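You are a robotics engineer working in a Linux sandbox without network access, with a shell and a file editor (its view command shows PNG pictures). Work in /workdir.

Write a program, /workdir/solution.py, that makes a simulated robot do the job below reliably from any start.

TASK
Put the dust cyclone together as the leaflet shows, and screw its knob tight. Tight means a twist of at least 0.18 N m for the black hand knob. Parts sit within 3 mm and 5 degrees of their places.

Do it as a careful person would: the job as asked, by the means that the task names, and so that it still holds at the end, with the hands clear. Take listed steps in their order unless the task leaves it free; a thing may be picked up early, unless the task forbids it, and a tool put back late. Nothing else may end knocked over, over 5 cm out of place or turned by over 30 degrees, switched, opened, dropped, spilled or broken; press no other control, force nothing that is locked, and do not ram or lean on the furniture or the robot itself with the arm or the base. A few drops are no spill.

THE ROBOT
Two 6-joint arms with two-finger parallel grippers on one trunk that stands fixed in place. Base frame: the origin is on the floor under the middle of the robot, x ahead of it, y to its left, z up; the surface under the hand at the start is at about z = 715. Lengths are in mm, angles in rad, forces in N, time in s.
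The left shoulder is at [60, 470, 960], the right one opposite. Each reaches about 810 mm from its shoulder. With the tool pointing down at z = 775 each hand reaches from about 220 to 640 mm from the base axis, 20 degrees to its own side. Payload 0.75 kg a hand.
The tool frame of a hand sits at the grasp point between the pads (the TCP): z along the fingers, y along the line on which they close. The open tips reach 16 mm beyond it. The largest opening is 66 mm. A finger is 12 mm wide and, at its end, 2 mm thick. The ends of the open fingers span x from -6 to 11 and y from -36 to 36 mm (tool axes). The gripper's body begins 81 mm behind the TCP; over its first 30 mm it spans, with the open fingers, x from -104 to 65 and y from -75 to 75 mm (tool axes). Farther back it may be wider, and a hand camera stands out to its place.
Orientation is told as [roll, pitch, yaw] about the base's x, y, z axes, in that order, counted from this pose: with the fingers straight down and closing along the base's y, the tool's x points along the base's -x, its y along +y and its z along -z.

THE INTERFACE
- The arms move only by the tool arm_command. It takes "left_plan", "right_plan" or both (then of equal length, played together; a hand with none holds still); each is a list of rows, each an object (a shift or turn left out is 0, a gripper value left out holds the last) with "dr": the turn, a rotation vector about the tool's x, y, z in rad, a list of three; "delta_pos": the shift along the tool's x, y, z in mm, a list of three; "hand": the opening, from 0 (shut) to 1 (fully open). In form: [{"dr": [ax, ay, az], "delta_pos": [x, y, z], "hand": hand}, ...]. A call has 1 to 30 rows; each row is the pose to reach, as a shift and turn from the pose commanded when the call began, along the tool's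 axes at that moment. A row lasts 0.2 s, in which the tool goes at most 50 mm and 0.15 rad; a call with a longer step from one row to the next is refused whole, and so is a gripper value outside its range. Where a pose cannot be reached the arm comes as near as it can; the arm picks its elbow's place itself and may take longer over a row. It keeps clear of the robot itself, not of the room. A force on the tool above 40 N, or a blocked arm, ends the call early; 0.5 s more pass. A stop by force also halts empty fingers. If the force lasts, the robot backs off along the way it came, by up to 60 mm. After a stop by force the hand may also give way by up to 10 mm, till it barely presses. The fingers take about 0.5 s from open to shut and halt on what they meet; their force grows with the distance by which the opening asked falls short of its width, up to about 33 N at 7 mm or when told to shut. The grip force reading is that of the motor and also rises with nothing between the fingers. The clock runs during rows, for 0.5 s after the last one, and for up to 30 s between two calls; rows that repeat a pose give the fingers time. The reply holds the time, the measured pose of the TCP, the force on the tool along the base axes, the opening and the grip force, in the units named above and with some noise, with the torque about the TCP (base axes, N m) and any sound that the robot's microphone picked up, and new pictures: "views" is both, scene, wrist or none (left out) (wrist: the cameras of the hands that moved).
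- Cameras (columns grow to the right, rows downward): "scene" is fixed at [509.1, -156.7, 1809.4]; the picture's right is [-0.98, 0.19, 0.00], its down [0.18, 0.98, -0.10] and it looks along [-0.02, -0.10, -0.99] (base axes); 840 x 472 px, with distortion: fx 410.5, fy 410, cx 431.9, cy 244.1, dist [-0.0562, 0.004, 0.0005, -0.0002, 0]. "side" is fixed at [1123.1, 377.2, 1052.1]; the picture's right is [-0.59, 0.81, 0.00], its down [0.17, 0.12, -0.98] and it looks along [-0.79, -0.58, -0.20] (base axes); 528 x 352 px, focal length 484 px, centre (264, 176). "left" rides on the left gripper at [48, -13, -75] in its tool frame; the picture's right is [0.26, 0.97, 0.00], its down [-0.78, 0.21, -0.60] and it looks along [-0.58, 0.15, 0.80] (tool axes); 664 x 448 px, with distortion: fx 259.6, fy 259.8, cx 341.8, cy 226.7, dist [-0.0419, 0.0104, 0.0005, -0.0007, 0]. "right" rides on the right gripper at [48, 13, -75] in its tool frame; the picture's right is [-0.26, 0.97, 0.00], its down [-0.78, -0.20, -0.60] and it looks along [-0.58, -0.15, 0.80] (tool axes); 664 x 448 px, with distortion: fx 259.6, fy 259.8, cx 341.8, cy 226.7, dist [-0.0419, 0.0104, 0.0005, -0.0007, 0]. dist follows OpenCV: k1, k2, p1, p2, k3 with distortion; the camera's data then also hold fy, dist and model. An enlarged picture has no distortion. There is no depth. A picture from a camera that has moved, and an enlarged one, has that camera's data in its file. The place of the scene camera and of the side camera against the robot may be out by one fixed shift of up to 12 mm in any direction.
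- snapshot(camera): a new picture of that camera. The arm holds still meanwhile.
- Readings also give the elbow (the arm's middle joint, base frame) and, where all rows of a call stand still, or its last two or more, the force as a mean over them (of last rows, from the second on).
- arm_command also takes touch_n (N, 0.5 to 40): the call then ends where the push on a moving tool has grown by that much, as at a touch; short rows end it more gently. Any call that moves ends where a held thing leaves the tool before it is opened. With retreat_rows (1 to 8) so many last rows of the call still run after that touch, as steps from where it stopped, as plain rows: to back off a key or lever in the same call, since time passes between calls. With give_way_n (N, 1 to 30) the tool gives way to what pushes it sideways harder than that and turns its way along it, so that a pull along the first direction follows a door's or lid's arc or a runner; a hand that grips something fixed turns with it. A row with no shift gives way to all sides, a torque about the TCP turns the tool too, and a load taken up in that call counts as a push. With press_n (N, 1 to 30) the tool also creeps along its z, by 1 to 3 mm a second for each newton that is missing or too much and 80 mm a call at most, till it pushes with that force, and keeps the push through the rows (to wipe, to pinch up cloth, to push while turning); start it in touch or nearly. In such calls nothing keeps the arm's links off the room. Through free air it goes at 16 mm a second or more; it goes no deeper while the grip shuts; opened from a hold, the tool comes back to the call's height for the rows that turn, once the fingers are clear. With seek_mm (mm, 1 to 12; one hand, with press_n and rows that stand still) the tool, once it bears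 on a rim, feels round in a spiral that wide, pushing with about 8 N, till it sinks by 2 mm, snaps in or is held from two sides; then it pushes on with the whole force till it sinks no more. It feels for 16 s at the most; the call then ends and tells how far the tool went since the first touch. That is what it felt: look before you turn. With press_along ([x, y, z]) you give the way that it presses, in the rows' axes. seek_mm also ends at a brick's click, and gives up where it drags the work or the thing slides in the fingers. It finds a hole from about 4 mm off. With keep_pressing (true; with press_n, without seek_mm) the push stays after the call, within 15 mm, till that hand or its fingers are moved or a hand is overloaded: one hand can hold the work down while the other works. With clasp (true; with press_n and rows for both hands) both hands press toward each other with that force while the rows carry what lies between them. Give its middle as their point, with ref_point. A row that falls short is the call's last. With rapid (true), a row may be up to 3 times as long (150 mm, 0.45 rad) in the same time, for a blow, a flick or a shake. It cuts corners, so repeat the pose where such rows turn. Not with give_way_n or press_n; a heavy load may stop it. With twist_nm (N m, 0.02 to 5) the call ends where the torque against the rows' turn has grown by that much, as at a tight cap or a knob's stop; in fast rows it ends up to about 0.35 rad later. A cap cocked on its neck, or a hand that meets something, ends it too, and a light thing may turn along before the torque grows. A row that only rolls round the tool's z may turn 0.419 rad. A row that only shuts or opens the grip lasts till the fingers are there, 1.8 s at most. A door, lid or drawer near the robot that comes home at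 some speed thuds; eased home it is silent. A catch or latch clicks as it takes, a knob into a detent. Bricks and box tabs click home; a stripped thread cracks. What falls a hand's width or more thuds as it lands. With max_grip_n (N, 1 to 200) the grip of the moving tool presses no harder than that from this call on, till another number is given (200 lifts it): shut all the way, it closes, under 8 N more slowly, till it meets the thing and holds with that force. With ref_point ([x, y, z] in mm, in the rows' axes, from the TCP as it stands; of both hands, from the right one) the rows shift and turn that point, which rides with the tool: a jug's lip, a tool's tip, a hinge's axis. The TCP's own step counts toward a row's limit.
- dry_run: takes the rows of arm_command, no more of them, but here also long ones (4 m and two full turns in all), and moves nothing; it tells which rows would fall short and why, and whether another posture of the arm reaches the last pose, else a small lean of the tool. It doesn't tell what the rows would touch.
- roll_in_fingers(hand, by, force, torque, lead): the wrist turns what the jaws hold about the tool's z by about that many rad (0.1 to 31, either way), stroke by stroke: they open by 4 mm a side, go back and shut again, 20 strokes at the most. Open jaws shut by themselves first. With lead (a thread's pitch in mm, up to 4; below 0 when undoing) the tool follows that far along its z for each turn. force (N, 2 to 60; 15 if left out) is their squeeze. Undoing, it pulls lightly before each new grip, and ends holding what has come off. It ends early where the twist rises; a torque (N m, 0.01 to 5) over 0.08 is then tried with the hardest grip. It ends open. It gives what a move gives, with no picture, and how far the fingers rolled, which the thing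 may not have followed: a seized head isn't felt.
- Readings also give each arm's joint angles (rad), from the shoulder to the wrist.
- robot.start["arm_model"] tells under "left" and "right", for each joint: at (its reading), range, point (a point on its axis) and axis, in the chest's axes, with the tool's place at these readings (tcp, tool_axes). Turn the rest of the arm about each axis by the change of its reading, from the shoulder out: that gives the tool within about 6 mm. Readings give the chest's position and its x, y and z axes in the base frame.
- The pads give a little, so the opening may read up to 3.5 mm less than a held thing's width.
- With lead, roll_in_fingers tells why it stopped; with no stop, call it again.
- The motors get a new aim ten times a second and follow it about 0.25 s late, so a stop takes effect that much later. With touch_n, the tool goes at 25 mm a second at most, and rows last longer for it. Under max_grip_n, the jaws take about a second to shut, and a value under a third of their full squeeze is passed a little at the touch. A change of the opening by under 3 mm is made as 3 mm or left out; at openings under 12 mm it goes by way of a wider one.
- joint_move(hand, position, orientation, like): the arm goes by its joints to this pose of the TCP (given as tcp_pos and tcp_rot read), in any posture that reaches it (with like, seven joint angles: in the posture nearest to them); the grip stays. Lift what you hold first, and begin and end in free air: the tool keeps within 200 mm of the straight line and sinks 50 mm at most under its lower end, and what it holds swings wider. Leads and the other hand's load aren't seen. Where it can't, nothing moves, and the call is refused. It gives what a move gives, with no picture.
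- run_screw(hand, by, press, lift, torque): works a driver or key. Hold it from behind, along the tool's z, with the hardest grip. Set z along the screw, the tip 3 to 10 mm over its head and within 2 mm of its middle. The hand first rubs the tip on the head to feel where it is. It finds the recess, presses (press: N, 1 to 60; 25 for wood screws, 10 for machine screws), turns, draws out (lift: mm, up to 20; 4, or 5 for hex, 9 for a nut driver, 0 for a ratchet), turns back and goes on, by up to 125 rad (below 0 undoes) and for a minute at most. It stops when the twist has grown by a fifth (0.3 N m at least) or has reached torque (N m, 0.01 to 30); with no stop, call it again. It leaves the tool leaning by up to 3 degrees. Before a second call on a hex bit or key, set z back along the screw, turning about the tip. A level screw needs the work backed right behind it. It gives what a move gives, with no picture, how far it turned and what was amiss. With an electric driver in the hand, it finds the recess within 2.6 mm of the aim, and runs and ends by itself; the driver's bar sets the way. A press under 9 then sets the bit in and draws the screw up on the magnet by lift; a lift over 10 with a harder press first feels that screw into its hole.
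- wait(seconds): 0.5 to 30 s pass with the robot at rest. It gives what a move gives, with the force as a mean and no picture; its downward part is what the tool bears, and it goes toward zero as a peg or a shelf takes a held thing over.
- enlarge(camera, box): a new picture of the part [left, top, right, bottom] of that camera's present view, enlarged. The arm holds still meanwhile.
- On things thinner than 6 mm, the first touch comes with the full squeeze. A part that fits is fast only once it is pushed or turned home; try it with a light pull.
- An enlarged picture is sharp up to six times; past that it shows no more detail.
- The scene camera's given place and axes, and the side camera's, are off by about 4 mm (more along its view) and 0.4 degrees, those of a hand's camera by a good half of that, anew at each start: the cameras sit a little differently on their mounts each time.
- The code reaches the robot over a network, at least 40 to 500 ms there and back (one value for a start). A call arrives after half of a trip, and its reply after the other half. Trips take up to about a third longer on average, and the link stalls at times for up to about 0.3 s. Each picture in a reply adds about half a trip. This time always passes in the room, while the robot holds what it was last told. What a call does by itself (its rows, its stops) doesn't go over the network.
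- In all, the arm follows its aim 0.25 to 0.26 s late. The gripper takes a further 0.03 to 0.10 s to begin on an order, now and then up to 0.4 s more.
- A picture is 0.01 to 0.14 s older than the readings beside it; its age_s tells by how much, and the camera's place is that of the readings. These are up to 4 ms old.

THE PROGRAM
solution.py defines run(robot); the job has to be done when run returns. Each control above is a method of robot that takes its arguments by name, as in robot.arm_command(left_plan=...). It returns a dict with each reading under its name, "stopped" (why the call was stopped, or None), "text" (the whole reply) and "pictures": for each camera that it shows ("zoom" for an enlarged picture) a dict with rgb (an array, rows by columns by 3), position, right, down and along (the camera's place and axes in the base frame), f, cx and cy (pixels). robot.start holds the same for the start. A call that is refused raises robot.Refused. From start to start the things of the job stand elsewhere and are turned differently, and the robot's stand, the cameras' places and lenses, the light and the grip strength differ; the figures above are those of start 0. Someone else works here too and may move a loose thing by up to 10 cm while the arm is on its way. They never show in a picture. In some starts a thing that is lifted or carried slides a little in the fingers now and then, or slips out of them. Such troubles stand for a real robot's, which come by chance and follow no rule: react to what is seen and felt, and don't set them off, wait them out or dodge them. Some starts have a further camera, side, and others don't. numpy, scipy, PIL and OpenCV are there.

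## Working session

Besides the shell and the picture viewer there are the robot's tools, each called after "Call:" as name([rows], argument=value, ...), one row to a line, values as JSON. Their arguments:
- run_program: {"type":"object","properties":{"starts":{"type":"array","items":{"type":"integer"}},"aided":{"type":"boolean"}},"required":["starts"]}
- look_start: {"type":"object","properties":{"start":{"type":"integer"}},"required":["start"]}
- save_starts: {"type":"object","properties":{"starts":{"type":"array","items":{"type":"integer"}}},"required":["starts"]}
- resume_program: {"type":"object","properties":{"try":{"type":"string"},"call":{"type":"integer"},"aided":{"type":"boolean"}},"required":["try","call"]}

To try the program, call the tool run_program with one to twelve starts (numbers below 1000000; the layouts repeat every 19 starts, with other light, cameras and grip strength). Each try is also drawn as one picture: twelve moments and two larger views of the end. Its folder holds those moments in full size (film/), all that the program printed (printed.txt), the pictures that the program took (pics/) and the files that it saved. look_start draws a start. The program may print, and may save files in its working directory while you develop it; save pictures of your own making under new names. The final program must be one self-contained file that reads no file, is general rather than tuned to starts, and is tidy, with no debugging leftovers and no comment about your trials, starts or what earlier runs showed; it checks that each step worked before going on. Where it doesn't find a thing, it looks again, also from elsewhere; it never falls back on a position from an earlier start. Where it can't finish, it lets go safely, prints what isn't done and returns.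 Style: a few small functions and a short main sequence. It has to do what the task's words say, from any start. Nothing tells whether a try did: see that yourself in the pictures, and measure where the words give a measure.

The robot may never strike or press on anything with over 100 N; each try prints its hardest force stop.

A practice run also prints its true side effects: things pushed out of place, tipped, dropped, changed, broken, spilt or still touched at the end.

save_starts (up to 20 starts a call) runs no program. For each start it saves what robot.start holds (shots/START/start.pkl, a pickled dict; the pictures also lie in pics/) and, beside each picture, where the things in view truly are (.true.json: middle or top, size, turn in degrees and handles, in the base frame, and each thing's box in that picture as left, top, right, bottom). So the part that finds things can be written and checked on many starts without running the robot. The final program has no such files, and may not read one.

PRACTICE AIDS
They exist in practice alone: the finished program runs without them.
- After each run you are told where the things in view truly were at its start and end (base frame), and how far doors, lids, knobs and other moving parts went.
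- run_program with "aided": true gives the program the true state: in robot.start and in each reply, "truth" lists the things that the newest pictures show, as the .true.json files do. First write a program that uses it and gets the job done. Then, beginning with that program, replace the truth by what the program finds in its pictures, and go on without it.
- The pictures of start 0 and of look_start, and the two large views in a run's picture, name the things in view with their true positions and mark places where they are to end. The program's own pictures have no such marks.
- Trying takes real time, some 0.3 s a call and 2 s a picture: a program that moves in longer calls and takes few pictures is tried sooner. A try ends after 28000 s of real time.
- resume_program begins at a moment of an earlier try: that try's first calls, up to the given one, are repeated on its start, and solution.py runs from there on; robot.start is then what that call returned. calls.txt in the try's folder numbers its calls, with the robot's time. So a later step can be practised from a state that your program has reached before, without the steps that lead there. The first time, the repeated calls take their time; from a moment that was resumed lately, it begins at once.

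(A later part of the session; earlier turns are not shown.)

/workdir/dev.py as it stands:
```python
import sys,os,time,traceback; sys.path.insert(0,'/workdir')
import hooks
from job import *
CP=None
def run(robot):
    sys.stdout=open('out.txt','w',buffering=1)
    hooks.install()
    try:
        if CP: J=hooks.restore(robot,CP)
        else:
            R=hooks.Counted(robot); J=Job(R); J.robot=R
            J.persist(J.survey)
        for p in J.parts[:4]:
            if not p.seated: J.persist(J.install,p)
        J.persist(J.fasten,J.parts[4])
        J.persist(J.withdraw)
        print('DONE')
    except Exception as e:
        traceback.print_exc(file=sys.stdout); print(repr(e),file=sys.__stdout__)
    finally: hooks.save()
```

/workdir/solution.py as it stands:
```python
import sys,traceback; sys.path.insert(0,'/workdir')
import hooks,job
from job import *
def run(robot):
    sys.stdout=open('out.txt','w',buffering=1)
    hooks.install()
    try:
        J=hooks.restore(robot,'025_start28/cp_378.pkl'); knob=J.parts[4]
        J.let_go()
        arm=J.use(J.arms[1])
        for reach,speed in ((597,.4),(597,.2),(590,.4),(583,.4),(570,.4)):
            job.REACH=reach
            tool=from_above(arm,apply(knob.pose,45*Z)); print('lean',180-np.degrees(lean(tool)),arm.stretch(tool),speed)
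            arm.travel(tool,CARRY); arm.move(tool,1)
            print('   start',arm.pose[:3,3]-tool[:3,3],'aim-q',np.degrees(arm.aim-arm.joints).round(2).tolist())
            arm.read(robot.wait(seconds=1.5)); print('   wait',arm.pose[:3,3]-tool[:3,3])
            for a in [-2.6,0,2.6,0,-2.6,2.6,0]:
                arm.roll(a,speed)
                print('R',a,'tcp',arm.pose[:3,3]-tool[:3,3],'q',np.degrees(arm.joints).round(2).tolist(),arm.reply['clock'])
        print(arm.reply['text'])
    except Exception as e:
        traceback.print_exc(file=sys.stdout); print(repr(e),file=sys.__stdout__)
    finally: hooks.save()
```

```bash
cd /workdir && cat runs/027*/out.txt | cut -c1-200
```

```text
CHECKPOINT  call 378 t 693.0
  move left to [472.9 -23.4 912. ] within 15 miss [-0.5  0.8 -1.7] calls 1 t 695.9
  move left to [466.8 -15.9 982. ] within 15 miss [-0.9  0.5 -1.9] calls 1 t 697.5
  move left to [ 390.   380.1 1070. ] within 30 miss [-0.2  4.2  2.5] calls 1 t 705.1
lean 7.73493023426613 598.7911663211645 0.4
  move right to [474.1 -27.9 915.6] within 4 miss [ 1.5 -0.5 -5.2] calls 1 t 712.9
  move right to [474.1 -27.9 915.6] within 1 miss [ 0.5  0.2 -0.9] calls 2 t 714.8
   start [ 0.5  0.2 -0.9] aim-q [0.0, -0.49, -0.06, 0.0, 0.22, 0.0]
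   wait [ 0.3  0.  -0.8]
R -2.6 tcp [ 0.7 -0.2  1.1] q [47.3, 54.11, 30.06, 1.31, 85.23, -148.68] 719.6
R 0 tcp [-0.2 -0.9  5.9] q [47.3, 53.81, 29.7, 1.37, 85.91, -0.52] 722.0
R 2.6 tcp [-0.2 -1.6  1.9] q [47.32, 53.93, 30.21, 1.2, 85.61, 148.22] 724.3
R 0 tcp [-0.5 -1.5  4.2] q [47.31, 53.85, 29.94, 1.31, 85.9, 0.52] 726.7
R -2.6 tcp [ 0.8 -0.4  4.7] q [47.32, 53.95, 29.68, 1.2, 85.61, -148.68] 729.0
R 2.6 tcp [ 0.1 -0.4 12.2] q [47.31, 53.71, 28.72, 1.37, 86.58, 148.4] 732.8
R 0 tcp [ 0.3 -0.1  4.4] q [47.31, 53.87, 29.89, 1.37, 85.49, 0.29] 735.1
lean 7.73493023426613 598.7911663211645 0.2
  move right to [474.1 -27.9 915.6] within 4 miss [-0.6 -1.3  3.9] calls 1 t 737.5
  move right to [474.1 -27.9 915.6] within 1 miss [0.4 0.1 1.6] calls 1 t 738.5
   start [0.3 0.1 1.6] aim-q [-0.02, 0.43, 0.28, -0.01, -0.22, 0.37]
   wait [0.7 0.4 2. ]
R -2.6 tcp [ 1.3  0.5 -2.1] q [47.3, 56.36, 26.23, 1.31, 87.64, -148.63] 744.1
R 0 tcp [ 1.8  1.  -4.6] q [47.31, 56.55, 26.32, 1.31, 87.31, -0.57] 747.7
R 2.6 tcp [ 1.3  0.9 -4.7] q [47.31, 56.47, 26.51, 1.37, 87.31, 148.28] 751.3
R 0 tcp [ 1.7  0.8 -7. ] q [47.3, 56.58, 26.72, 1.31, 87.03, 0.17] 755.1
R -2.6 tcp [ 1.  -0.3 -9.1] q [47.31, 56.37, 27.5, 1.2, 86.8, -148.4] 758.7
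R 2.6 tcp [ 0.1 -0.5 -9.8] q [47.31, 56.29, 27.78, 1.37, 86.81, 148.4] 764.9
R 0 tcp [ 0.8 -0.2 -6.9] q [47.3, 56.25, 27.32, 1.31, 87.02, 0.29] 768.6
lean 9.740282517224017 591.4942734836067 0.4
  move right to [473.8 -28.1 915.5] within 4 miss [ 1.   0.4 -0.9] calls 1 t 771.1
  move right to [473.8 -28.1 915.5] within 1 miss [ 0.6 -0.3  0.4] calls 4 t 775.1
   start [ 0.6 -0.3  0.4] aim-q [0.0, 0.74, 0.25, 0.3, 0.19, -0.0]
   wait [ 0.1 -0.4 -0.3]
R -2.6 tcp [-1.3 -0.2 -3.5] q [47.31, 50.87, 37.29, 1.72, 79.93, -148.4] 779.7
R 0 tcp [-2.1 -1.  -3.9] q [47.31, 50.84, 37.38, 1.71, 80.19, -0.97] 781.9
R 2.6 tcp [-1.5 -0.9 -3.5] q [47.28, 50.86, 37.3, 1.71, 80.11, 148.22] 784.1
R 0 tcp [-1.1 -0.2 -3.5] q [47.3, 50.87, 37.28, 1.71, 79.91, 0.4] 786.3
R -2.6 tcp [-1.1 -0.  -3.3] q [47.3, 50.91, 37.2, 1.71, 79.93, -148.4] 788.5
R 2.6 tcp [-1.3 -1.1 -3.9] q [47.29, 50.84, 37.41, 1.59, 80.0, 148.22] 792.0
R 0 tcp [-0.8 -0.4 -3.1] q [47.3, 50.91, 37.14, 1.6, 79.98, 0.52] 794.3
lean 11.745634800181875 584.17493623288 0.4
  move right to [473.6 -28.4 915.5] within 4 miss [ 0.3 -0.5 -0.3] calls 1 t 797.0
  move right to [473.6 -28.4 915.5] within 1 miss [-0.4  0.5  0.1] calls 1 t 798.1
   start [-0.4  0.5  0.1] aim-q [0.02, 0.18, -0.52, -0.05, 0.22, 0.06]
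   wait [0.1 0.9 0.4]
R -2.6 tcp [-0.3  1.1  2.7] q [47.3, 47.77, 42.33, 1.77, 75.31, -148.4] 802.6
R 0 tcp [0.3 1.5 3.5] q [47.3, 47.74, 42.28, 1.77, 75.16, -0.8] 804.8
R 2.6 tcp [0.2 1.5 1.9] q [47.3, 47.71, 42.62, 1.77, 74.84, 148.22] 807.0
R 0 tcp [0.4 1.6 2.6] q [47.31, 47.71, 42.5, 1.71, 74.89, 0.69] 809.1
R -2.6 tcp [-0.4  0.4  2.2] q [47.28, 47.66, 42.62, 1.71, 75.2, -148.28] 811.3
R 2.6 tcp [-0.5  1.3  3. ] q [47.3, 47.64, 42.53, 1.88, 75.12, 147.88] 814.9
R 0 tcp [-0.1  0.8  4. ] q [47.29, 47.6, 42.41, 1.71, 75.3, 0.4] 817.1
lean 15.183381570966816 571.5993068728948 0.4
  move right to [473.2 -28.8 915.3] within 4 miss [-0.2 -0.1  4.4] calls 1 t 819.7
  move right to [473.2 -28.8 915.3] within 1 miss [-0.1 -0.   0.9] calls 3 t 822.7
   start [-0.1 -0.   0.9] aim-q [-0.01, 0.72, -0.01, -0.0, 0.13, -0.0]
   wait [-0.4 -0.3  0.1]
R -2.6 tcp [-1.2 -0.9 -3.3] q [47.33, 44.21, 50.51, 1.49, 68.13, -148.51] 827.2
R 0 tcp [-1.  -1.1 -3.1] q [47.34, 44.22, 50.48, 1.38, 68.17, -0.57] 829.5
R 2.6 tcp [-1.  -0.4 -3.8] q [47.31, 44.38, 50.3, 1.6, 68.19, 147.99] 831.7
R 0 tcp [-2.1 -1.5 -5.1] q [47.29, 44.42, 50.41, 1.71, 68.5, 0.4] 833.9
R -2.6 tcp [-1.1 -1.  -4.7] q [47.32, 44.4, 50.42, 1.49, 68.19, -148.51] 836.2
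R 2.6 tcp [-1.9 -1.4 -4.7] q [47.32, 44.42, 50.33, 1.6, 68.54, 147.99] 839.8
R 0 tcp [-0.3 -0.5 -4.1] q [47.3, 44.49, 50.17, 1.48, 68.18, 0.52] 842.1
clock: 842.1
left_tcp_pos: [381.5, 388.1, 1073.8]
left_tcp_rot: [-0.009, 0.028, 0.026]
left_wrist_force: [0.7, -0.1, -0.2]
left_torque: [0.01, 0.04, 0.03]
left_width: 65.7
left_finger_force: 0.0
left_joint angles: [0.239, -0.075, 0.0, 1.613, 0.016, 1.63, 0.267]
left_elbow: [95.9, 461.1, 1264.0]
right_tcp_pos: [470.7, -17.9, 917.3]
right_tcp_rot: [0.03, -0.3, 0.806]
right_wrist_force: [2.5, 4.1, 2.2]
right_torque: [-0.07, 0.07, -0.02]
right_width: 66.0
right_finger_force: 0.0
right_joint angles: [0.826, 0.777, 0.0, 0.876, 0.026, 1.19, 0.009]
right_elbow: [231.1, -283.9, 1132.0]
right joints allow a turn about the tool's z of: [2.967, -2.967]
chest position: [-0.0, 0.1, 960.0]
chest axes: [[1.0, 0.0, 0.0], [0.0, 1.0, 0.0], [0.0, 0.0, 1.0]]
```

```bash
cd /workdir && grep -h "stack q" runs/025_start25/out.txt | head -40 | cut -c1-150; echo; grep -h "stack q" runs/025_start35/out.txt | cut -c1-150| head -20; echo; grep -h "stack q" runs/025_start28/out.txt runs/025_start32/out.txt runs/025_start37/out.txt | cut -c1-150
```

```text
  [24] locate stack q=0.65 at [471.7  33.2 724.6] tilt [0. 0.] moved [ 0.3  0.2 -0.1] in tool [ 51.8  -1.1 190.3] 0.5s
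  [31] locate stack q=0.63 at [471.9  32.9 724.6] tilt [-0.  0.] moved [ 0.1 -0.2 -0. ] in tool [ 47.3  -1.6 188.8] 0.3s
  [38] locate stack q=0.48 at [470.5  35.1 724.5] tilt [-0.  0.] moved [-1.4  2.2 -0.1] in tool [ 73.7   4.7 157.7] 0.4s
  [46] locate stack q=0.39 at [471.   35.4 724.5] tilt [-0.  0.] moved [ 0.5  0.3 -0. ] in tool [ 85.8  -0.3 150.9] 0.4s
  [47] recog stack q=0.52 at [471.6  32.8 725.3] tilt [0.6 1. ] moved [-0.6 -0.6  0.6] in tool [-43.3   7.7 297.1] 4.0s
  [48] recog stack q=0.17 at [606.1 140.4 716.2] tilt [ 0.8 -1. ] moved [ 4.9 -1.4 -8.5] in tool [-133.1  152.8  327.7] 0.4s
  [49] recog stack q=0.13 at [382.1  37.  714.9] tilt [ 0.9 -0.2] moved [-0.2 -1.2 -9.8] in tool [ 43.8 -14.9 289.3] 0.5s
  [50] recog stack q=0.18 at [543.   28.3 722.6] tilt [ 0.6 -0.3] moved [-1.   0.9 -2.1] in tool [-109.8   26.8  315. ] 0.5s
  [51] recog stack q=0.21 at [444.1  -1.2 721.8] tilt [-0.   0.6] moved [ 2.2 -2.4 -2.9] in tool [-97.9  49.4 298.9] 0.5s
  [52] recog stack q=0.20 at [551.1 -18.  719.4] tilt [-0.3  0.5] moved [ 4.5  1.6 -5.3] in tool [-192.7   -2.2  307.2] 0.5s
  [53] recog stack q=0.19 at [609.2 117.7 719.1] tilt [0.1 0.1] moved [ 5.2 10.5 -5.6] in tool [-292.5  106.1  313.1] 0.5s
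  [54] recog stack q=0.16 at [296.6 148.2 724.5] tilt [-0.1 -0.1] moved [  4.2 -11.2  -0.2] in tool [ -8.9 239.3 290. ] 0.5s
  [55] recog stack q=0.21 at [439.9   1.4 723.7] tilt [ 0.2 -0.7] moved [ 0.7  2.  -1. ] in tool [ -4.3  79.2 280.2] 0.5s
  [56] recog stack q=0.20 at [537.9 -37.5 724. ] tilt [1.8 0.2] moved [ 0.7  1.1 -0.7] in tool [-87.7  19.3 304.8] 0.5s
  [57] recog stack q=0.17 at [520.2 -91.  735. ] tilt [0.4 0.1] moved [-6.6 12.1 10.3] in tool [-62.8 -28.8 286.2] 0.5s
  [58] recog stack q=0.15 at [492.4 -59.2 718.5] tilt [ 0.4 -0.5] moved [ 1.7 -0.2 -6.2] in tool [-39.2   8.4 296.2] 0.6s
  [59] recog stack q=0.19 at [620.9 242.8 718.5] tilt [ 0.3 -0. ] moved [ 4.9  2.1 -6.2] in tool [-229.   132.3  310.2] 0.5s
  [60] recog stack q=0.22 at [608.1 154.7 718.8] tilt [-0.4  0.4] moved [ 4.9  6.8 -5.8] in tool [-235.3   43.8  309.6] 0.5s
  [61] recog stack q=0.18 at [547.7  58.9 728.6] tilt [-0.5 -0.3] moved [0.7 2.5 3.9] in tool [-197.2  -62.5  297.2] 0.5s
  [62] recog stack q=0.14 at [352.8 436.2 715. ] tilt [0.4 0.8] moved [ 0.   8.5 -9.7] in tool [ 74.7 264.2 299. ] 0.5s
  [63] recog stack q=0.51 at [471.   33.6 725.2] tilt [0.5 0.7] moved [-0.3  0.6  0.5] in tool [ -25.6 -118.5  290.6] 4.3s
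  [64] recog stack q=0.20 at [597.7 234.6 733.3] tilt [-0.4  1.2] moved [-9.7 -3.1  8.6] in tool [-128.    95.2  313.5] 0.4s
  [65] recog stack q=0.19 at [607.5 153.  716.2] tilt [-0.7  0.1] moved [ 7.1  6.7 -8.5] in tool [-141.2   15.1  335.3] 0.5s
  [66] recog stack q=0.21 at [554.4 156.3 717.8] tilt [ 0.3 -0.6] moved [ 4.4 10.3 -6.9] in tool [-90.8  12.6 318.3] 0.5s
  [67] recog stack q=0.24 at [605.5 242.4 721.4] tilt [0.9 1.4] moved [-8.5 -1.2 -3.3] in tool [-308.2   27.   265.7] 0.4s
  [68] recog stack q=0.23 at [615.  159.4 710.9] tilt [ 1.2 -0.7] moved [ 10.1   7.6 -13.8] in tool [-329.7  -53.9  273.8] 0.5s
  [69] recog stack q=0.12 at [288.8   2.4 712.9] tilt [ 0.6 -0.6] moved [ -1.3  -4.1 -11.8] in tool [ -29.6 -252.8  312.6] 0.5s
  [70] recog stack q=0.16 at [586.4 422.7 723. ] tilt [0.1 0.9] moved [-2.9 -2.1 -1.7] in tool [-265.1  203.2  269.8] 0.4s
  [71] recog stack q=0.18 at [627.4 242.6 720.2] tilt [0.2 0.8] moved [ 8.1 -2.7 -4.5] in tool [-100.5  -13.3  318.6] 0.5s
  [72] recog stack q=0.13 at [392.2 443.7 723.6] tilt [-0.5 -0.7] moved [ 0.4  2.3 -1.1] in tool [100.1 212.2 251. ] 0.6s
  [73] recog stack q=0.19 at [556.1 229.6 729.4] tilt [0.7 0.2] moved [-5.9 -7.2  4.7] in tool [-34.6 -18.7 288. ] 0.5s
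  [74] recog stack q=0.16 at [661.3 411.1 729.8] tilt [ 0.6 -0.3] moved [-10.   -0.6   5.1] in tool [-153.9  150.2  323.6] 0.5s
  [75] recog stack q=0.49 at [471.3  32.1 724.4] tilt [0.6 1.3] moved [-0.8 -1.5 -0.3] in tool [ 29.7  49.5 265.1] 4.4s
  [76] recog stack q=0.21 at [559.6 -15.1 717.3] tilt [ 1.6 -0.5] moved [ 4.5  1.2 -7.4] in tool [-39.1 -18.  294. ] 0.5s
  [77] recog stack q=0.23 at [ 598.  -306.3  716.5] tilt [ 0.1 -0.9] moved [ 3.4 -8.5 -8.2] in tool [  -6.9 -309.8  287.2] 0.5s
  [78] recog stack q=0.18 at [ 540.1 -249.2  717.1] tilt [0.5 0.1] moved [ 3.7 -5.6 -7.6] in tool [  33.2 -240.7  273.7] 0.5s
  [79] recog stack q=0.22 at [441.6  -9.2 731.7] tilt [-1.  -0.4] moved [-1.6 -3.2  7. ] in tool [-184.2   73.3  264.5] 0.5s
  [80] recog stack q=0.20 at [550.3 -42.7 726.2] tilt [0.2 0.1] moved [-0.1 -1.   1.5] in tool [-273.1    2.7  259.1] 0.5s
  [81] recog stack q=0.18 at [603.9 113.9 727.1] tilt [-0.4 -0.6] moved [-0.6 13.   2.4] in tool [-378.3  129.2  243.6] 0.4s
  [82] recog stack q=0.20 at [565.4  89.1 717.6] tilt [-0.3 -0.5] moved [ 4.9 18.2 -7.1] in tool [-335.   119.9  259.7] 0.5s

  [46] locate stack q=0.73 at [478.8 -65.5 725.8] tilt [-0. -0.] moved [ 1.1  0.  -0.6] in tool [ 94.7  -0.2 168.3] 0.3s
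  [53] locate stack q=0.73 at [475.5 -61.7 726.3] tilt [-0. -0.] moved [-3.3  3.8  0.4] in tool [101.6  -0.4 167. ] 0.3s
  [60] locate stack q=0.50 at [475.1 -62.2 726.6] tilt [-0. -0.] moved [-0.4 -0.5  0.4] in tool [-26.8  -2.9 164.3] 0.5s
  [67] locate stack q=0.42 at [474.3 -59.9 726.2] tilt [-0.  0.] moved [-0.8  2.3 -0.4] in tool [ 46.1   0.2 170.3] 0.5s
  [68] recog stack q=0.58 at [475.3 -61.6 726.8] tilt [-0.1  0.6] moved [-0.3 -0.1  0.3] in tool [-48.6  16.5 292.7] 3.9s
  [69] locate stack q=0.43 at [474.5 -60.1 726. ] tilt [-0.  0.] moved [-0.8  1.5 -0.8] in tool [ 43.6   3.9 163.7] 0.5s

  [45] locate stack q=0.67 at [474.3 -25.4 725.4] tilt [-0. -0.] moved [ 0.7  1.6 -0.3] in tool [121.9   0.6 148.5] 0.2s
  [76] locate stack q=0.74 at [473.9 -27.6 725.2] tilt [0. 0.] moved [-0.4 -2.2 -0.2] in tool [121.9  -0.9 152. ] 0.3s
  [84] locate stack q=0.68 at [475.3 -27.7 725.2] tilt [-0. -0.] moved [ 1.4 -0.1 -0. ] in tool [ 85.9   1.8 182. ] 0.3s
  [91] locate stack q=0.49 at [474.8 -28.4 725.4] tilt [ 0. -0.] moved [-0.5 -0.7  0.2] in tool [ 44.1   2.3 160.3] 0.4s
  [98] locate stack q=0.47 at [475.5 -29.4 726.6] tilt [ 0. -0.] moved [ 0.7 -1.   1.2] in tool [ 59.9   0.  162. ] 0.4s
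  [105] locate stack q=0.66 at [476.  -27.8 725.9] tilt [-0. -0.] moved [ 0.4  1.6 -0.7] in tool [ 72.9   2.8 154.9] 0.2s
  [112] locate stack q=0.56 at [479.6 -24.4 730.5] tilt [0. 0.] moved [3.6 3.4 4.6] in tool [  3.9   1.6 176.3] 0.2s
  [137] locate stack q=0.31 at [483.6 -16.9 730.1] tilt [-0. -0.] moved [ 4.   7.5 -0.4] in tool [  7.1   0.1 188.2] 0.2s
  [139] locate stack q=0.33 at [481.6 -18.7 725.8] tilt [-0.  0.] moved [ 2.1  5.7 -4.7] in tool [ 11.2   4.2 195.1] 0.2s
  [141] locate stack q=0.34 at [481.4 -18.8 726.6] tilt [-0.  0.] moved [ 1.8  5.5 -4. ] in tool [ 15.1   1.8 193.5] 0.2s
  [143] locate stack q=0.33 at [481.4 -18.5 726.6] tilt [-0.  0.] moved [ 1.8  5.8 -4. ] in tool [ 10.7   3.9 193.7] 0.2s
  [145] locate stack q=0.33 at [481.3 -19.  726.1] tilt [-0.  0.] moved [ 1.7  5.4 -4.5] in tool [ 13.    2.8 194.5] 0.2s
  [147] locate stack q=0.34 at [481.3 -18.9 726.8] tilt [-0.  0.] moved [ 1.8  5.4 -3.8] in tool [ 11.8   3.7 193.2] 0.2s
  [149] locate stack q=0.34 at [481.3 -18.8 725.2] tilt [-0.  0.] moved [ 1.7  5.6 -5.4] in tool [ 11.6   2.3 194.8] 0.2s
  [151] locate stack q=0.33 at [482.1 -18.2 725.4] tilt [-0.  0.] moved [ 2.5  6.2 -5.2] in tool [  9.4   3.  194.1] 0.2s
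  [153] locate stack q=0.34 at [481.9 -18.2 725.1] tilt [-0.  0.] moved [ 2.3  6.2 -5.5] in tool [  9.2   3.  195.2] 0.2s
  [155] locate stack q=0.35 at [481.1 -18.7 725.4] tilt [-0.  0.] moved [ 1.6  5.7 -5.1] in tool [ 12.6   3.2 194.7] 0.2s
  [157] locate stack q=0.33 at [480.9 -19.  725.5] tilt [-0.  0.] moved [ 1.4  5.4 -5. ] in tool [ 11.6   3.3 194.8] 0.2s
  [51] locate stack q=0.66 at [373.5 -69.9 724.4] tilt [-0.  0.] moved [ 0.2 -0.1 -0.5] in tool [ 65.1   0.  178.5] 0.3s
  [58] locate stack q=0.58 at [375.2 -69.6 724.7] tilt [-0.  0.] moved [1.8 0.3 0.3] in tool [ 65.4   1.7 185.7] 0.2s
  [65] locate stack q=0.45 at [375.1 -69.6 725.5] tilt [ 0. -0.] moved [-0.2  0.   0.7] in tool [  1.4   3.2 166.1] 0.4s
  [73] locate stack q=0.48 at [374.5 -70.3 724.2] tilt [0. 0.] moved [-0.6 -0.7 -1.3] in tool [-10.7   1.8 170.8] 0.5s
  [80] locate stack q=0.73 at [374.7 -70.3 725.2] tilt [0. 0.] moved [0.3 0.  1. ] in tool [ 54.3  -0.7 156.3] 0.2s
  [87] locate stack q=0.71 at [374.9 -70.5 725.2] tilt [ 0. -0.] moved [ 0.2 -0.2  0. ] in tool [ -0.8   2.1 183.5] 0.2s
  [47] locate stack q=0.62 at [422.6  30.9 728.3] tilt [-0.  0.] moved [-0.3  0.3  1.5] in tool [ 35.2   0.3 190.4] 0.5s
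  [51] locate stack q=0.63 at [422.7  30.9 728.4] tilt [-0.  0.] moved [ 0.1 -0.1  0. ] in tool [ 36.3  -2.4 191.6] 0.2s
  [58] locate stack q=0.58 at [422.8  30.5 728.4] tilt [-0.  0.] moved [ 0.1 -0.3  0.1] in tool [ 20.    1.4 198. ] 0.4s
  [65] locate stack q=0.55 at [422.4  31.3 727.9] tilt [-0.  0.] moved [-0.4  0.7 -0.5] in tool [ 19.9   1.  171.8] 0.4s
  [73] locate stack q=0.46 at [421.3  32.6 727.8] tilt [-0.  0.] moved [-1.1  1.3 -0.2] in tool [ 55.3   2.5 155.3] 0.6s
  [85] locate stack q=0.66 at [422.6  30.7 728.4] tilt [-0.  0.] moved [ 1.3 -1.9  0.7] in tool [ 15.   -0.3 170.1] 0.2s
  [92] locate stack q=0.68 at [422.1  29.8 728.8] tilt [-0.  0.] moved [-0.5 -0.9  0.4] in tool [  1.   -1.4 187.9] 0.2s
```

```bash
cd /workdir && ls && wc -l src/*.py && cat build.py mk.py sm.sh ed.py
```

```text
__pycache__
build.py
dev.py
ed.py
hooks.py
job.py
job_old1.py
mk.py
pics
runs
shapes.py
shots
sm.sh
solution.py
src
src_old1
src_old2
start0
tmp
vis.py
   68 src/a_geometry.py
  110 src/b_shapes.py
  208 src/c_vision.py
  184 src/d_arm.py
   72 src/e_plan.py
  341 src/f_job.py
  983 total
import glob
def source(): return ''.join(open(f).read() for f in sorted(glob.glob('/workdir/src/[a-z]_*.py')))
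if __name__=='__main__': open('/workdir/job.py','w').write(source())
"usage: mk.py [run call]  -> writes solution.py as a dev driver"
import sys,subprocess,glob
subprocess.run(['python3','/workdir/build.py'])
s=open('/workdir/dev.py').read()
if len(sys.argv)>1:
    cp=f'{sys.argv[1]}/cp_{sys.argv[2]}.pkl'; assert glob.glob('/workdir/runs/'+cp)
    s=s.replace("CP=None",f"CP={cp!r}")
open('/workdir/solution.py','w').write(s)
#!/bin/bash
for d in /workdir/runs/$1*; do echo "== $(basename $d)"; grep -v '^  ' $d/out.txt | sed 's/CHECKPOINT  call/@/' | cut -c1-${2:-170} | awk '/^@/{printf "%s ",$0; next}{print}'; done
def edit(p,*pairs):
    p='/workdir/src/'+p; s=open(p).read()
    for a,b in pairs:
        if isinstance(a,tuple):
            i=s.index(a[0]); j=s.index(a[1],i) if a[1] else len(s); s=s[:i]+b+s[j:]
        else:
            assert s.count(a)==1,(p,a,s.count(a)); s=s.replace(a,b)
    open(p,'w').write(s)
```

```bash
cd /workdir && cat src/a*.py src/b*.py src/c*.py
```

```text
"""Puts the dust cyclone together: cone, filter, sleeve and dome on the foot's post, then the knob.

Lengths are in mm and angles in rad; a pose is a 4 x 4 matrix in the base frame. Every part is a
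solid of revolution whose pose is found by fitting its outline to a hand camera's picture.
"""
import itertools
from dataclasses import dataclass

import cv2
import numpy as np
from scipy.spatial.transform import Rotation

X, Y, Z = np.eye(3)
TABLE, BOARD = 715.0, 727.0  # heights of the table top and of the job board


class Trouble(Exception):
    """A step did not work and may be tried again."""


class Failure(Exception):
    """The job cannot be finished."""


# ---------------------------------------------------------------- geometry

def unit(v):
    return v / np.linalg.norm(v, axis=-1, keepdims=True)


def pose(place=(0, 0, 0), turn=(0, 0, 0)):
    """The pose with this origin and this rotation vector or matrix."""
    turn, T = np.array(turn, float), np.eye(4)
    T[:3, :3], T[:3, 3] = turn if turn.ndim == 2 else cv2.Rodrigues(turn)[0], place
    return T


def apply(T, points):
    return np.asarray(points) @ T[:3, :3].T + T[:3, 3]


def rotvec(T):
    return Rotation.from_matrix(T[:3, :3]).as_rotvec()


def between(A, B):
    """B as seen from A."""
    return np.linalg.inv(A) @ B


def turned(T, turn, pivot):
    """T turned about a point of the base frame."""
    return pose(pivot, turn) @ pose(-np.asarray(pivot)) @ T


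def aligned(T, like):
    """T spun about its own axis till it faces as the other pose does."""
    R = between(T, like)
    return T @ pose(turn=np.arctan2(R[1, 0] - R[0, 1], R[0, 0] + R[1, 1]) * Z)


def lean(T):
    return np.arccos(np.clip(T[2, 2], -1, 1))


def gap(A, B):
    return np.linalg.norm(A[:3, 3] - B[:3, 3])


# ---------------------------------------------------------------- the parts

SHARP, SMOOTH, LOBED = range(3)  # kinds of corner in a section: only the smooth one shows no rim
ROUND = np.radians(np.arange(0, 360, 2))


def ring(radius, height, kind, angles):
    radius = radius + (.72 * np.cos(9 * angles) if kind == LOBED else 0)
    return np.stack(np.broadcast_arrays(radius * np.cos(angles), radius * np.sin(angles), height), -1)


class Shape:
    """A solid of revolution about z. A section is a loop of corners (radius, height, kind)."""

    def __init__(self, sections, solids=None):
        self.sections = [np.array([(*c, SHARP)[:3] for c in s], float) for s in sections]
        self.solids = self.sections if solids is None else solids
        self.radius, self.height = np.concatenate(self.sections)[:, :2].max(0)
        self.inside = np.zeros((1500, 300), np.uint8)  # the section at 5 cells a millimetre
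        for solid in self.solids:
            cv2.fillPoly(self.inside, [np.int32((np.array(solid)[:, :2] + [0, 140]) * 80)], 1, shift=4)
        self.inside = cv2.erode(self.inside, np.ones((3, 3), np.uint8))
        rims, self.walls = [], []
        for section in self.sections:
            for (r, h, kind), above in zip(section, np.roll(section, -1, 0)):
                if r > 0 and kind != SMOOTH:
                    count = int(np.clip(3 * r, 20, 90)) * (2 if kind == LOBED else 1)
                    rims.append(ring(r, h, kind, np.linspace(0, 2 * np.pi, count, False)[:, None] + [0, .01]))
                if above[1] > h + 1.5 and min(r, above[0]) > 0:
                    low = ring(r, h, kind, ROUND)
                    rise = ring(*above, ROUND) - low
                    self.walls.append((low, rise, np.cross(low - ring(r, h, kind, ROUND - .035), rise)))
        self.rim_lines = np.concatenate(rims)

    def distance(self, points):
        """How far points lie outside the shape, with its hollows and undercuts filled."""
        r, h = np.concatenate(self.sections)[:, :2].T
        out, up = np.hypot(points[..., :1], points[..., 1:2]), points[..., 2:]
        return np.hypot(np.maximum(out - r, 0), up - np.clip(up, 0, h)).min(-1)

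    def lowest(self, T):
        """The height of the shape's lowest point in this pose."""
        r, h = np.concatenate(self.sections)[:, :2].T
        return T[2, 3] + np.min(h * np.cos(lean(T)) - r * np.sin(lean(T)))

    def rims(self, T):
        """Points on all of the shape's rims."""
        return apply(T, np.concatenate([ring(*corner, ROUND[::8]) for corner in np.concatenate(self.sections)]))

    def edges(self, eye):
        """Points on the rims and silhouettes that an eye sees, and a neighbour along the edge of each."""
        lines = [self.rim_lines]
        for low, rise, normals in self.walls:
            facing = (normals * (eye - low)).sum(1) > 0
            share = (np.arange(1, rise[0, 2] - .5, 2)[:, None] / rise[0, 2] + [0, .01])[..., None]
            lines += [low[k] + share * rise[k] for k in np.flatnonzero(facing != np.roll(facing, 1))]
        lines = np.concatenate(lines)
        ray = lines[:, :1] + unit(eye - lines[:, :1]) * np.arange(.7, 130, 1.5)[:, None]
        column = np.minimum(np.hypot(ray[..., 0], ray[..., 1]) * 5 + .5, 299).astype(int)
        row = np.clip(ray[..., 2] * 5 + 700.5, 0, 1499).astype(int)
        return lines[~self.inside[row, column].any(1)]


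@dataclass(eq=False)
class Part:
    """A part of the cyclone. Heights on the post are those of its underside over the board."""
    name: str
    shape: Shape
    width: float = 0  # between the fingers
    grip: float = 0  # how high up the pads hold it
    mouth: float = 0  # how high up its narrow opening begins
    narrow: float = 0  # where that opening meets the stack
    release: float = 0  # where it is let go
    seat: float = 0  # where it comes to rest
    rests: tuple = ()  # the tilts, in degrees, at which it can lie when fallen over
    pose: np.ndarray = None  # where it was last known to be
    lost: bool = True
    seated: bool = False


FOOT = Shape([[(0, 0), (46, 0), (46, 32.8), (42.1, 32.8, 1), (42.1, 40), (40.9, 41.3), (38.3, 41.3), (38.3, 5),
               (7.1, 5), (7.1, 104.8), (3.9, 108), (3.9, 137.4, 1), (3, 140), (0, 140)]])
CONE = Shape([[(7.35, 0), (17.1, 0), (17.1, 3, 1), (27, 32, 1), (27, 44), (7.35, 44)]])
FILTER = Shape([[(7.4, 0), (23.5, 0), (23.5, 2.8), (22.8, 2.8, 1), (22.8, 49.2, 1), (23.5, 49.2), (23.5, 51.3),
                 (22.8, 52), (8.4, 52), (7.4, 50)]])
SLEEVE = Shape([[(24, 0), (27, 0), (27, 52), (24.65, 52), (24, 49.7)]])
DOME = Shape([[(42.6, 0, 1), (46, 0), (46, 68), (24, 80), (24, 94), (4.55, 94), (4.55, 80, 1), (23, 79, 1),
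               (42.6, 66, 1)]], solids=[[(4.55, 80), (24, 80), (24, 94), (4.55, 94)]])
KNOB = Shape([[(5.45, 0), (11, 0), (11, 6.8), (16.15, 6.8, 2), (16.15, 18.9, 2), (14.35, 20.6, 2), (0, 20.6), (0, 15),
               (4.4, 15, 1), (4.4, 1)]])

CLOSED = Shape([[(0, 0), (46, 0), (46, 33), (46, 101), (24, 113), (24, 127), (3.9, 127), (3.9, 137.4, 1), (3, 140),
                 (0, 140)]])  # the foot with the dome on it


def make_parts():
    """The parts in the leaflet's order."""
    return [Part("cone", CONE, 54, 40, 0, 140, 18, 5.5, (25, 78, 180)),
            Part("filter", FILTER, 46, 42, 0, 140, 50, 49, (25, 90)),
            Part("sleeve", SLEEVE, 54, 42, 0, 101, 50, 49, (25, 90)),
            Part("dome", DOME, 48, 89, 80, 60, 33, 33, (20, 90, 130, 180)),
            Part("knob", KNOB, 33, 14, 0, 140, 134, 135, (20, 49, 90, 180))]


def stack_shape(parts):
    """The foot with these parts seated on it."""
    if any(part.shape is DOME for part in parts):
        return CLOSED
    return Shape(FOOT.sections + [s + part.seat * Y for part in parts for s in part.shape.sections])

# ---------------------------------------------------------------- seeing

SEEN, SURE = .52, .62  # the shares of an outline that have to be borne out

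# Straight edges of a finger in the tool frame, with y counted from half the opening.
FINGER = np.array([[(-2.7, .4, 17.1), (7.4, .4, 17.1)], [(-2.7, .4, 17.1), (-23.3, 6, -41)],
                   [(7.4, .4, 17.1), (17.9, 5.5, -36)], [(1.2, 2.1, -1.3), (-13.2, 6, -41)],
                   [(1.2, 2.1, -1.3), (8.1, 5.5, -36)], [(7.4, 1.8, 17.1), (17.9, 25.5, -36)]])


def finger_edges(width):
    edges = FINGER + width / 2 * Y
    return np.array([edges, edges * [1, -1, 1]])


def camera_pose(picture):
    return pose(picture["position"], np.c_[picture["right"], picture["down"], picture["along"]])


def project(lens, points):
    """Pixels of points that are given in the camera's frame."""
    xy = points[..., :2] / np.maximum(points[..., 2:], 1)
    k1, k2 = lens.get("dist", (0, 0))[:2]
    r2 = (xy ** 2).sum(-1, keepdims=True)
    return xy * (1 + k1 * r2 + k2 * r2 ** 2) * [lens["f"], lens.get("fy", lens["f"])] + [lens["cx"], lens["cy"]]


def sample(image, pixels):
    return cv2.remap(image, np.float32(pixels), None, cv2.INTER_LINEAR, borderMode=cv2.BORDER_REPLICATE)


def doubled(normals):
    """Directions as vectors at twice their angle, so that opposite ones are alike."""
    return np.stack([normals[..., 0] ** 2 - normals[..., 1] ** 2, 2 * normals[..., 0] * normals[..., 1]], -1)


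def reduced(picture, factor):
    """An enlarged picture made smaller by a factor."""
    rgb = cv2.resize(np.float32(picture["rgb"]), None, fx=factor, fy=factor, interpolation=cv2.INTER_AREA)
    middle = {c: (picture[c] + .5) * factor - .5 for c in ("cx", "cy")}
    return dict(picture, rgb=rgb, f=picture["f"] * factor, **middle)


class View:
    """A hand camera's picture with the true poses of the camera and the tool."""

    def __init__(self, picture, camera, tool, width=None):
        self.lens, self.camera, self.tool = picture, camera, tool
        self.rgb = np.float32(picture["rgb"])
        self.log = cv2.GaussianBlur(np.log(self.rgb + 25), (0, 0), .8)
        self.fields = {}
        self.free = np.zeros(self.rgb.shape[:2], np.uint8)  # where no finger and no border is
        self.free[3:-3, 3:-3] = 1
        for finger in finger_edges(width) if width is not None else ():
            corners = np.r_[finger[:, 0], finger[:, 1], finger[:, 1] * 1.4 - finger[:, 0] * .4]
            self.hide(apply(tool, corners))

    def hide(self, points):
        """Leaves out the part of the picture that a thing with these corners covers."""
        hull = cv2.convexHull(np.int32(np.clip(self.pixels(points), -5000, 5000)))
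        cv2.fillConvexPoly(self.free, hull, 0)
        cv2.polylines(self.free, [hull], True, 0, 7)
        self.fields.clear()

    def pixels(self, points):
        return project(self.lens, (points - self.camera[:3, 3]) @ self.camera[:3, :3])

    def scale(self, point):
        """Pixels a millimetre at this point."""
        return self.lens["f"] / ((point - self.camera[:3, 3]) @ self.camera[:3, 2])

    def shows(self, pixels):
        column, row = np.int32(np.clip(pixels, 0, np.array(self.free.shape[::-1]) - 1)).T
        return self.free[row, column] > 0

    def share(self, shape, T):
        """How much of a shape is in sight."""
        return self.shows(self.pixels(shape.rims(T))).mean()

    def trace(self, lines):
        """The points of these edges that are in sight, their pixels and the edges' normals there."""
        pixels = self.pixels(lines)
        seen = self.shows(pixels[:, 0])
        return lines[seen, 0], pixels[seen, 0], unit(pixels[seen, 1] - pixels[seen, 0])[:, ::-1] * [-1, 1]

    def outline(self, shape, T):
        return self.trace(apply(T, shape.edges(between(T, self.camera)[:3, 3])))

    def field(self, shrink):
        """Where edges run and which way, in the picture made smaller by a factor."""
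        if shrink not in self.fields:
            small, free = (cv2.resize(image, None, fx=1 / shrink, fy=1 / shrink, interpolation=cv2.INTER_AREA)
                           for image in (self.log, self.free))
            gradient = np.stack([cv2.Sobel(small, -1, 1, 0), cv2.Sobel(small, -1, 0, 1)], -1) / 8
            strength = (gradient ** 2).sum((2, 3))[..., None] + .025 ** 2
            self.fields[shrink] = cv2.GaussianBlur(doubled(gradient).sum(2) / strength, (0, 0), .8) * free[..., None]
        return self.fields[shrink]

    def nearest_edges(self, pixels, normals, spread):
        """For each pixel, how far along its normal the likeliest edge lies, and how clear that is."""
        steps = np.arange(-int(2.5 * spread) - 3, int(2.5 * spread) + 4)
        across = pixels[:, None] + normals[:, None] * steps[:, None]
        strips = np.array([sample(self.log, across + normals[:, None, ::-1] * [k, -k]) for k in (-3, -1, 1, 3)])
        slopes = (strips[:, :, 2:] - strips[:, :, :-2]) / 2
        slope = np.linalg.norm(slopes.mean(0), axis=2)
        unevenness = slopes.var(0).sum(2)[:, 1:-1]
        before, here, after = slope[:, :-2], slope[:, 1:-1], slope[:, 2:]
        peak = (here >= before) & (here > after)
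        offset = steps[2:-2] + peak * (before - after) / (2 * np.minimum(before + after - 2 * here, -1e-9))
        clear = peak * here ** 2 / (here ** 2 + 3 * unevenness + .015 ** 2)
        best = np.arange(len(pixels)), np.argmax(clear * np.exp(-.5 * (offset / spread) ** 2), 1)
        return offset[best], clear[best]


def search(view, shape, T, reach):
    """Slides the outline over the picture by up to reach mm: the best score and its pose, at the same height."""
    points, pixels, normals = view.outline(shape, T)
    if len(points) < 30:
        return 0, T
    middle, eye = points.mean(0), view.camera[:3, 3]
    shrink = max(1, round(.7 * view.scale(middle)))
    margin = int(reach * view.scale(middle) / shrink) + 1
    cells = np.int32((pixels + .5) / shrink)
    (left, top), (width, height) = cells.min(0), np.ptp(cells, axis=0) + 1
    stencil = np.zeros((height, width, 2), np.float32)
    np.add.at(stencil, (cells[:, 1] - top, cells[:, 0] - left), doubled(normals) / (len(cells) + 20))
    field = cv2.copyMakeBorder(view.field(shrink), margin, margin + 1, margin, margin + 1, cv2.BORDER_CONSTANT)
    scores = cv2.matchTemplate(field[top:top + height + 2 * margin, left:left + width + 2 * margin], stencil,
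                               cv2.TM_CCORR)
    _, score, _, best = cv2.minMaxLoc(scores)
    ray = middle - eye + view.camera[:3, :2] @ (np.array(best) - margin) * shrink / view.scale(middle)
    return score, pose(eye - middle + ray * (middle - eye)[2] / ray[2]) @ T


def fit(view, shape, T, upright=False):
    """Pulls the outline onto the picture's edges: the share of it that is borne out, and the pose."""
    for spread in (5, 4, 3, 2, 2, 1.5, 1.5):
        points, pixels, normals = view.outline(shape, T)
        if len(points) < 30:
            return 0, T
        offset, clear = view.nearest_edges(pixels, normals, spread)
        middle = points.mean(0)
        motions = [X, Y, Z] + [np.cross(axis, points - middle) / 50 for axis in (X, Y, Z)]
        effect = np.stack([((view.pixels(points + m / 10) - pixels) * normals).sum(1) * 10 for m in motions], 1)
        damping, step = np.diag([.01] * 3 + [1e9 if upright else .1] * 2 + [.1]), np.zeros(6)
        for _ in range(5):
            weight = clear / (1 + (2 * (offset - effect @ step) / spread) ** 2) ** 2
            step = np.linalg.solve(effect.T * weight @ effect + damping, effect.T @ (weight * offset))
        T = pose(step[:3]) @ turned(T, step[3:] / 50, middle)
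    return np.mean(clear / (1 + ((offset - effect @ step) / .9) ** 4)), T


def locate(view, shape, T, reach, sway=0, upright=False):
    """The quality and pose of a shape that lies within reach mm and sway rad of T."""
    middle = apply(T, shape.height / 2 * Z)
    ray = unit(middle - view.camera[:3, 3])
    sways = np.linspace(-sway, sway, 2 * int(np.ceil(sway * shape.height / 5)) + 1)
    depths = np.linspace(-1, 1, 2 * int(np.ceil(min(reach, 12) / 4)) + 1) * min(reach, 12)
    spins = np.radians(np.arange(0, 40, 8)) if shape is KNOB else [0]
    guesses = [pose(ray * depth) @ turned(T, T[:3, :2] @ (a, b), middle) @ pose(turn=spin * Z)
               for a, b, depth, spin in itertools.product(sways, sways, depths, spins)]
    found = sorted((search(view, shape, guess, reach) for guess in guesses), key=lambda f: -f[0])
    found = sorted((search(view, shape, guess, 3) for _, guess in found[:12]), key=lambda f: -f[0])
    return max((fit(view, shape, guess, upright) for _, guess in found[:5]), key=lambda f: f[0])


def recognise(view, shape, T, reach, sway=.4):
    """As locate, but a shape that only half fits is also tried leaning."""
    found = locate(view, shape, T, reach)
    if .3 < found[0] < SURE:
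        found = max(found, locate(view, shape, T, reach, sway), key=lambda f: f[0])
    return found


def mount_error(view, width):
    """How far the camera sits from its stated place on the tool, told by where it sees the fingers."""
    ends = finger_edges(width).reshape(-1, 1, 2, 3)
    share = (np.linspace(.1, .9, 14)[:, None] + [0, .01])[..., None]
    lines = (ends[:, :, :1] * (1 - share) + ends[:, :, 1:] * share).reshape(-1, 2, 3)
    error = np.zeros(3)
    for step, count in ((1, 9), (.25, 4)):
        points, _, normals = view.trace(apply(view.tool, lines - error))
        shifts = step * np.array(list(itertools.product(range(-count, count + 1), repeat=3)))
        pixels = view.pixels(points - (shifts @ view.tool[:3, :3].T)[:, None])
        shrink = 2 if step == 1 else 1
        scores = (sample(view.field(shrink), (pixels + .5) / shrink - .5) * doubled(normals)).sum((1, 2))
        error = error + shifts[scores.argmax()]
    return error


def candidates(view, shape, tilts, area, level):
    """The likeliest poses of a shape that rests, at one of these tilts, on a level within an area."""
    turns = [tilt * np.array([np.cos(a), np.sin(a), 0]) for tilt in np.radians(tilts)
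             for a in np.linspace(0, 2 * np.pi, int(15 * np.sin(tilt) + 1.5), False)]
    found = []
    for x, y, turn in itertools.product(*(np.arange(low + 25, high + 25, 50) for low, high in area), turns):
        T = pose((x, y, 0), turn) @ pose(-shape.height / 2 * Z)
        T = pose((level - shape.lowest(T)) * Z) @ T
        if view.share(shape, T) > .5:
            found.append(search(view, shape, T, 30))
    found = sorted(found, key=lambda f: -f[0])[:30]
    best = []
    for _, T in sorted((search(view, shape, T, 10) for _, T in found), key=lambda f: -f[0]):
        if view.share(shape, T) > .7 and all(gap(T, other) > 20 for other in best):
            best.append(T)
    return best[:4]
```

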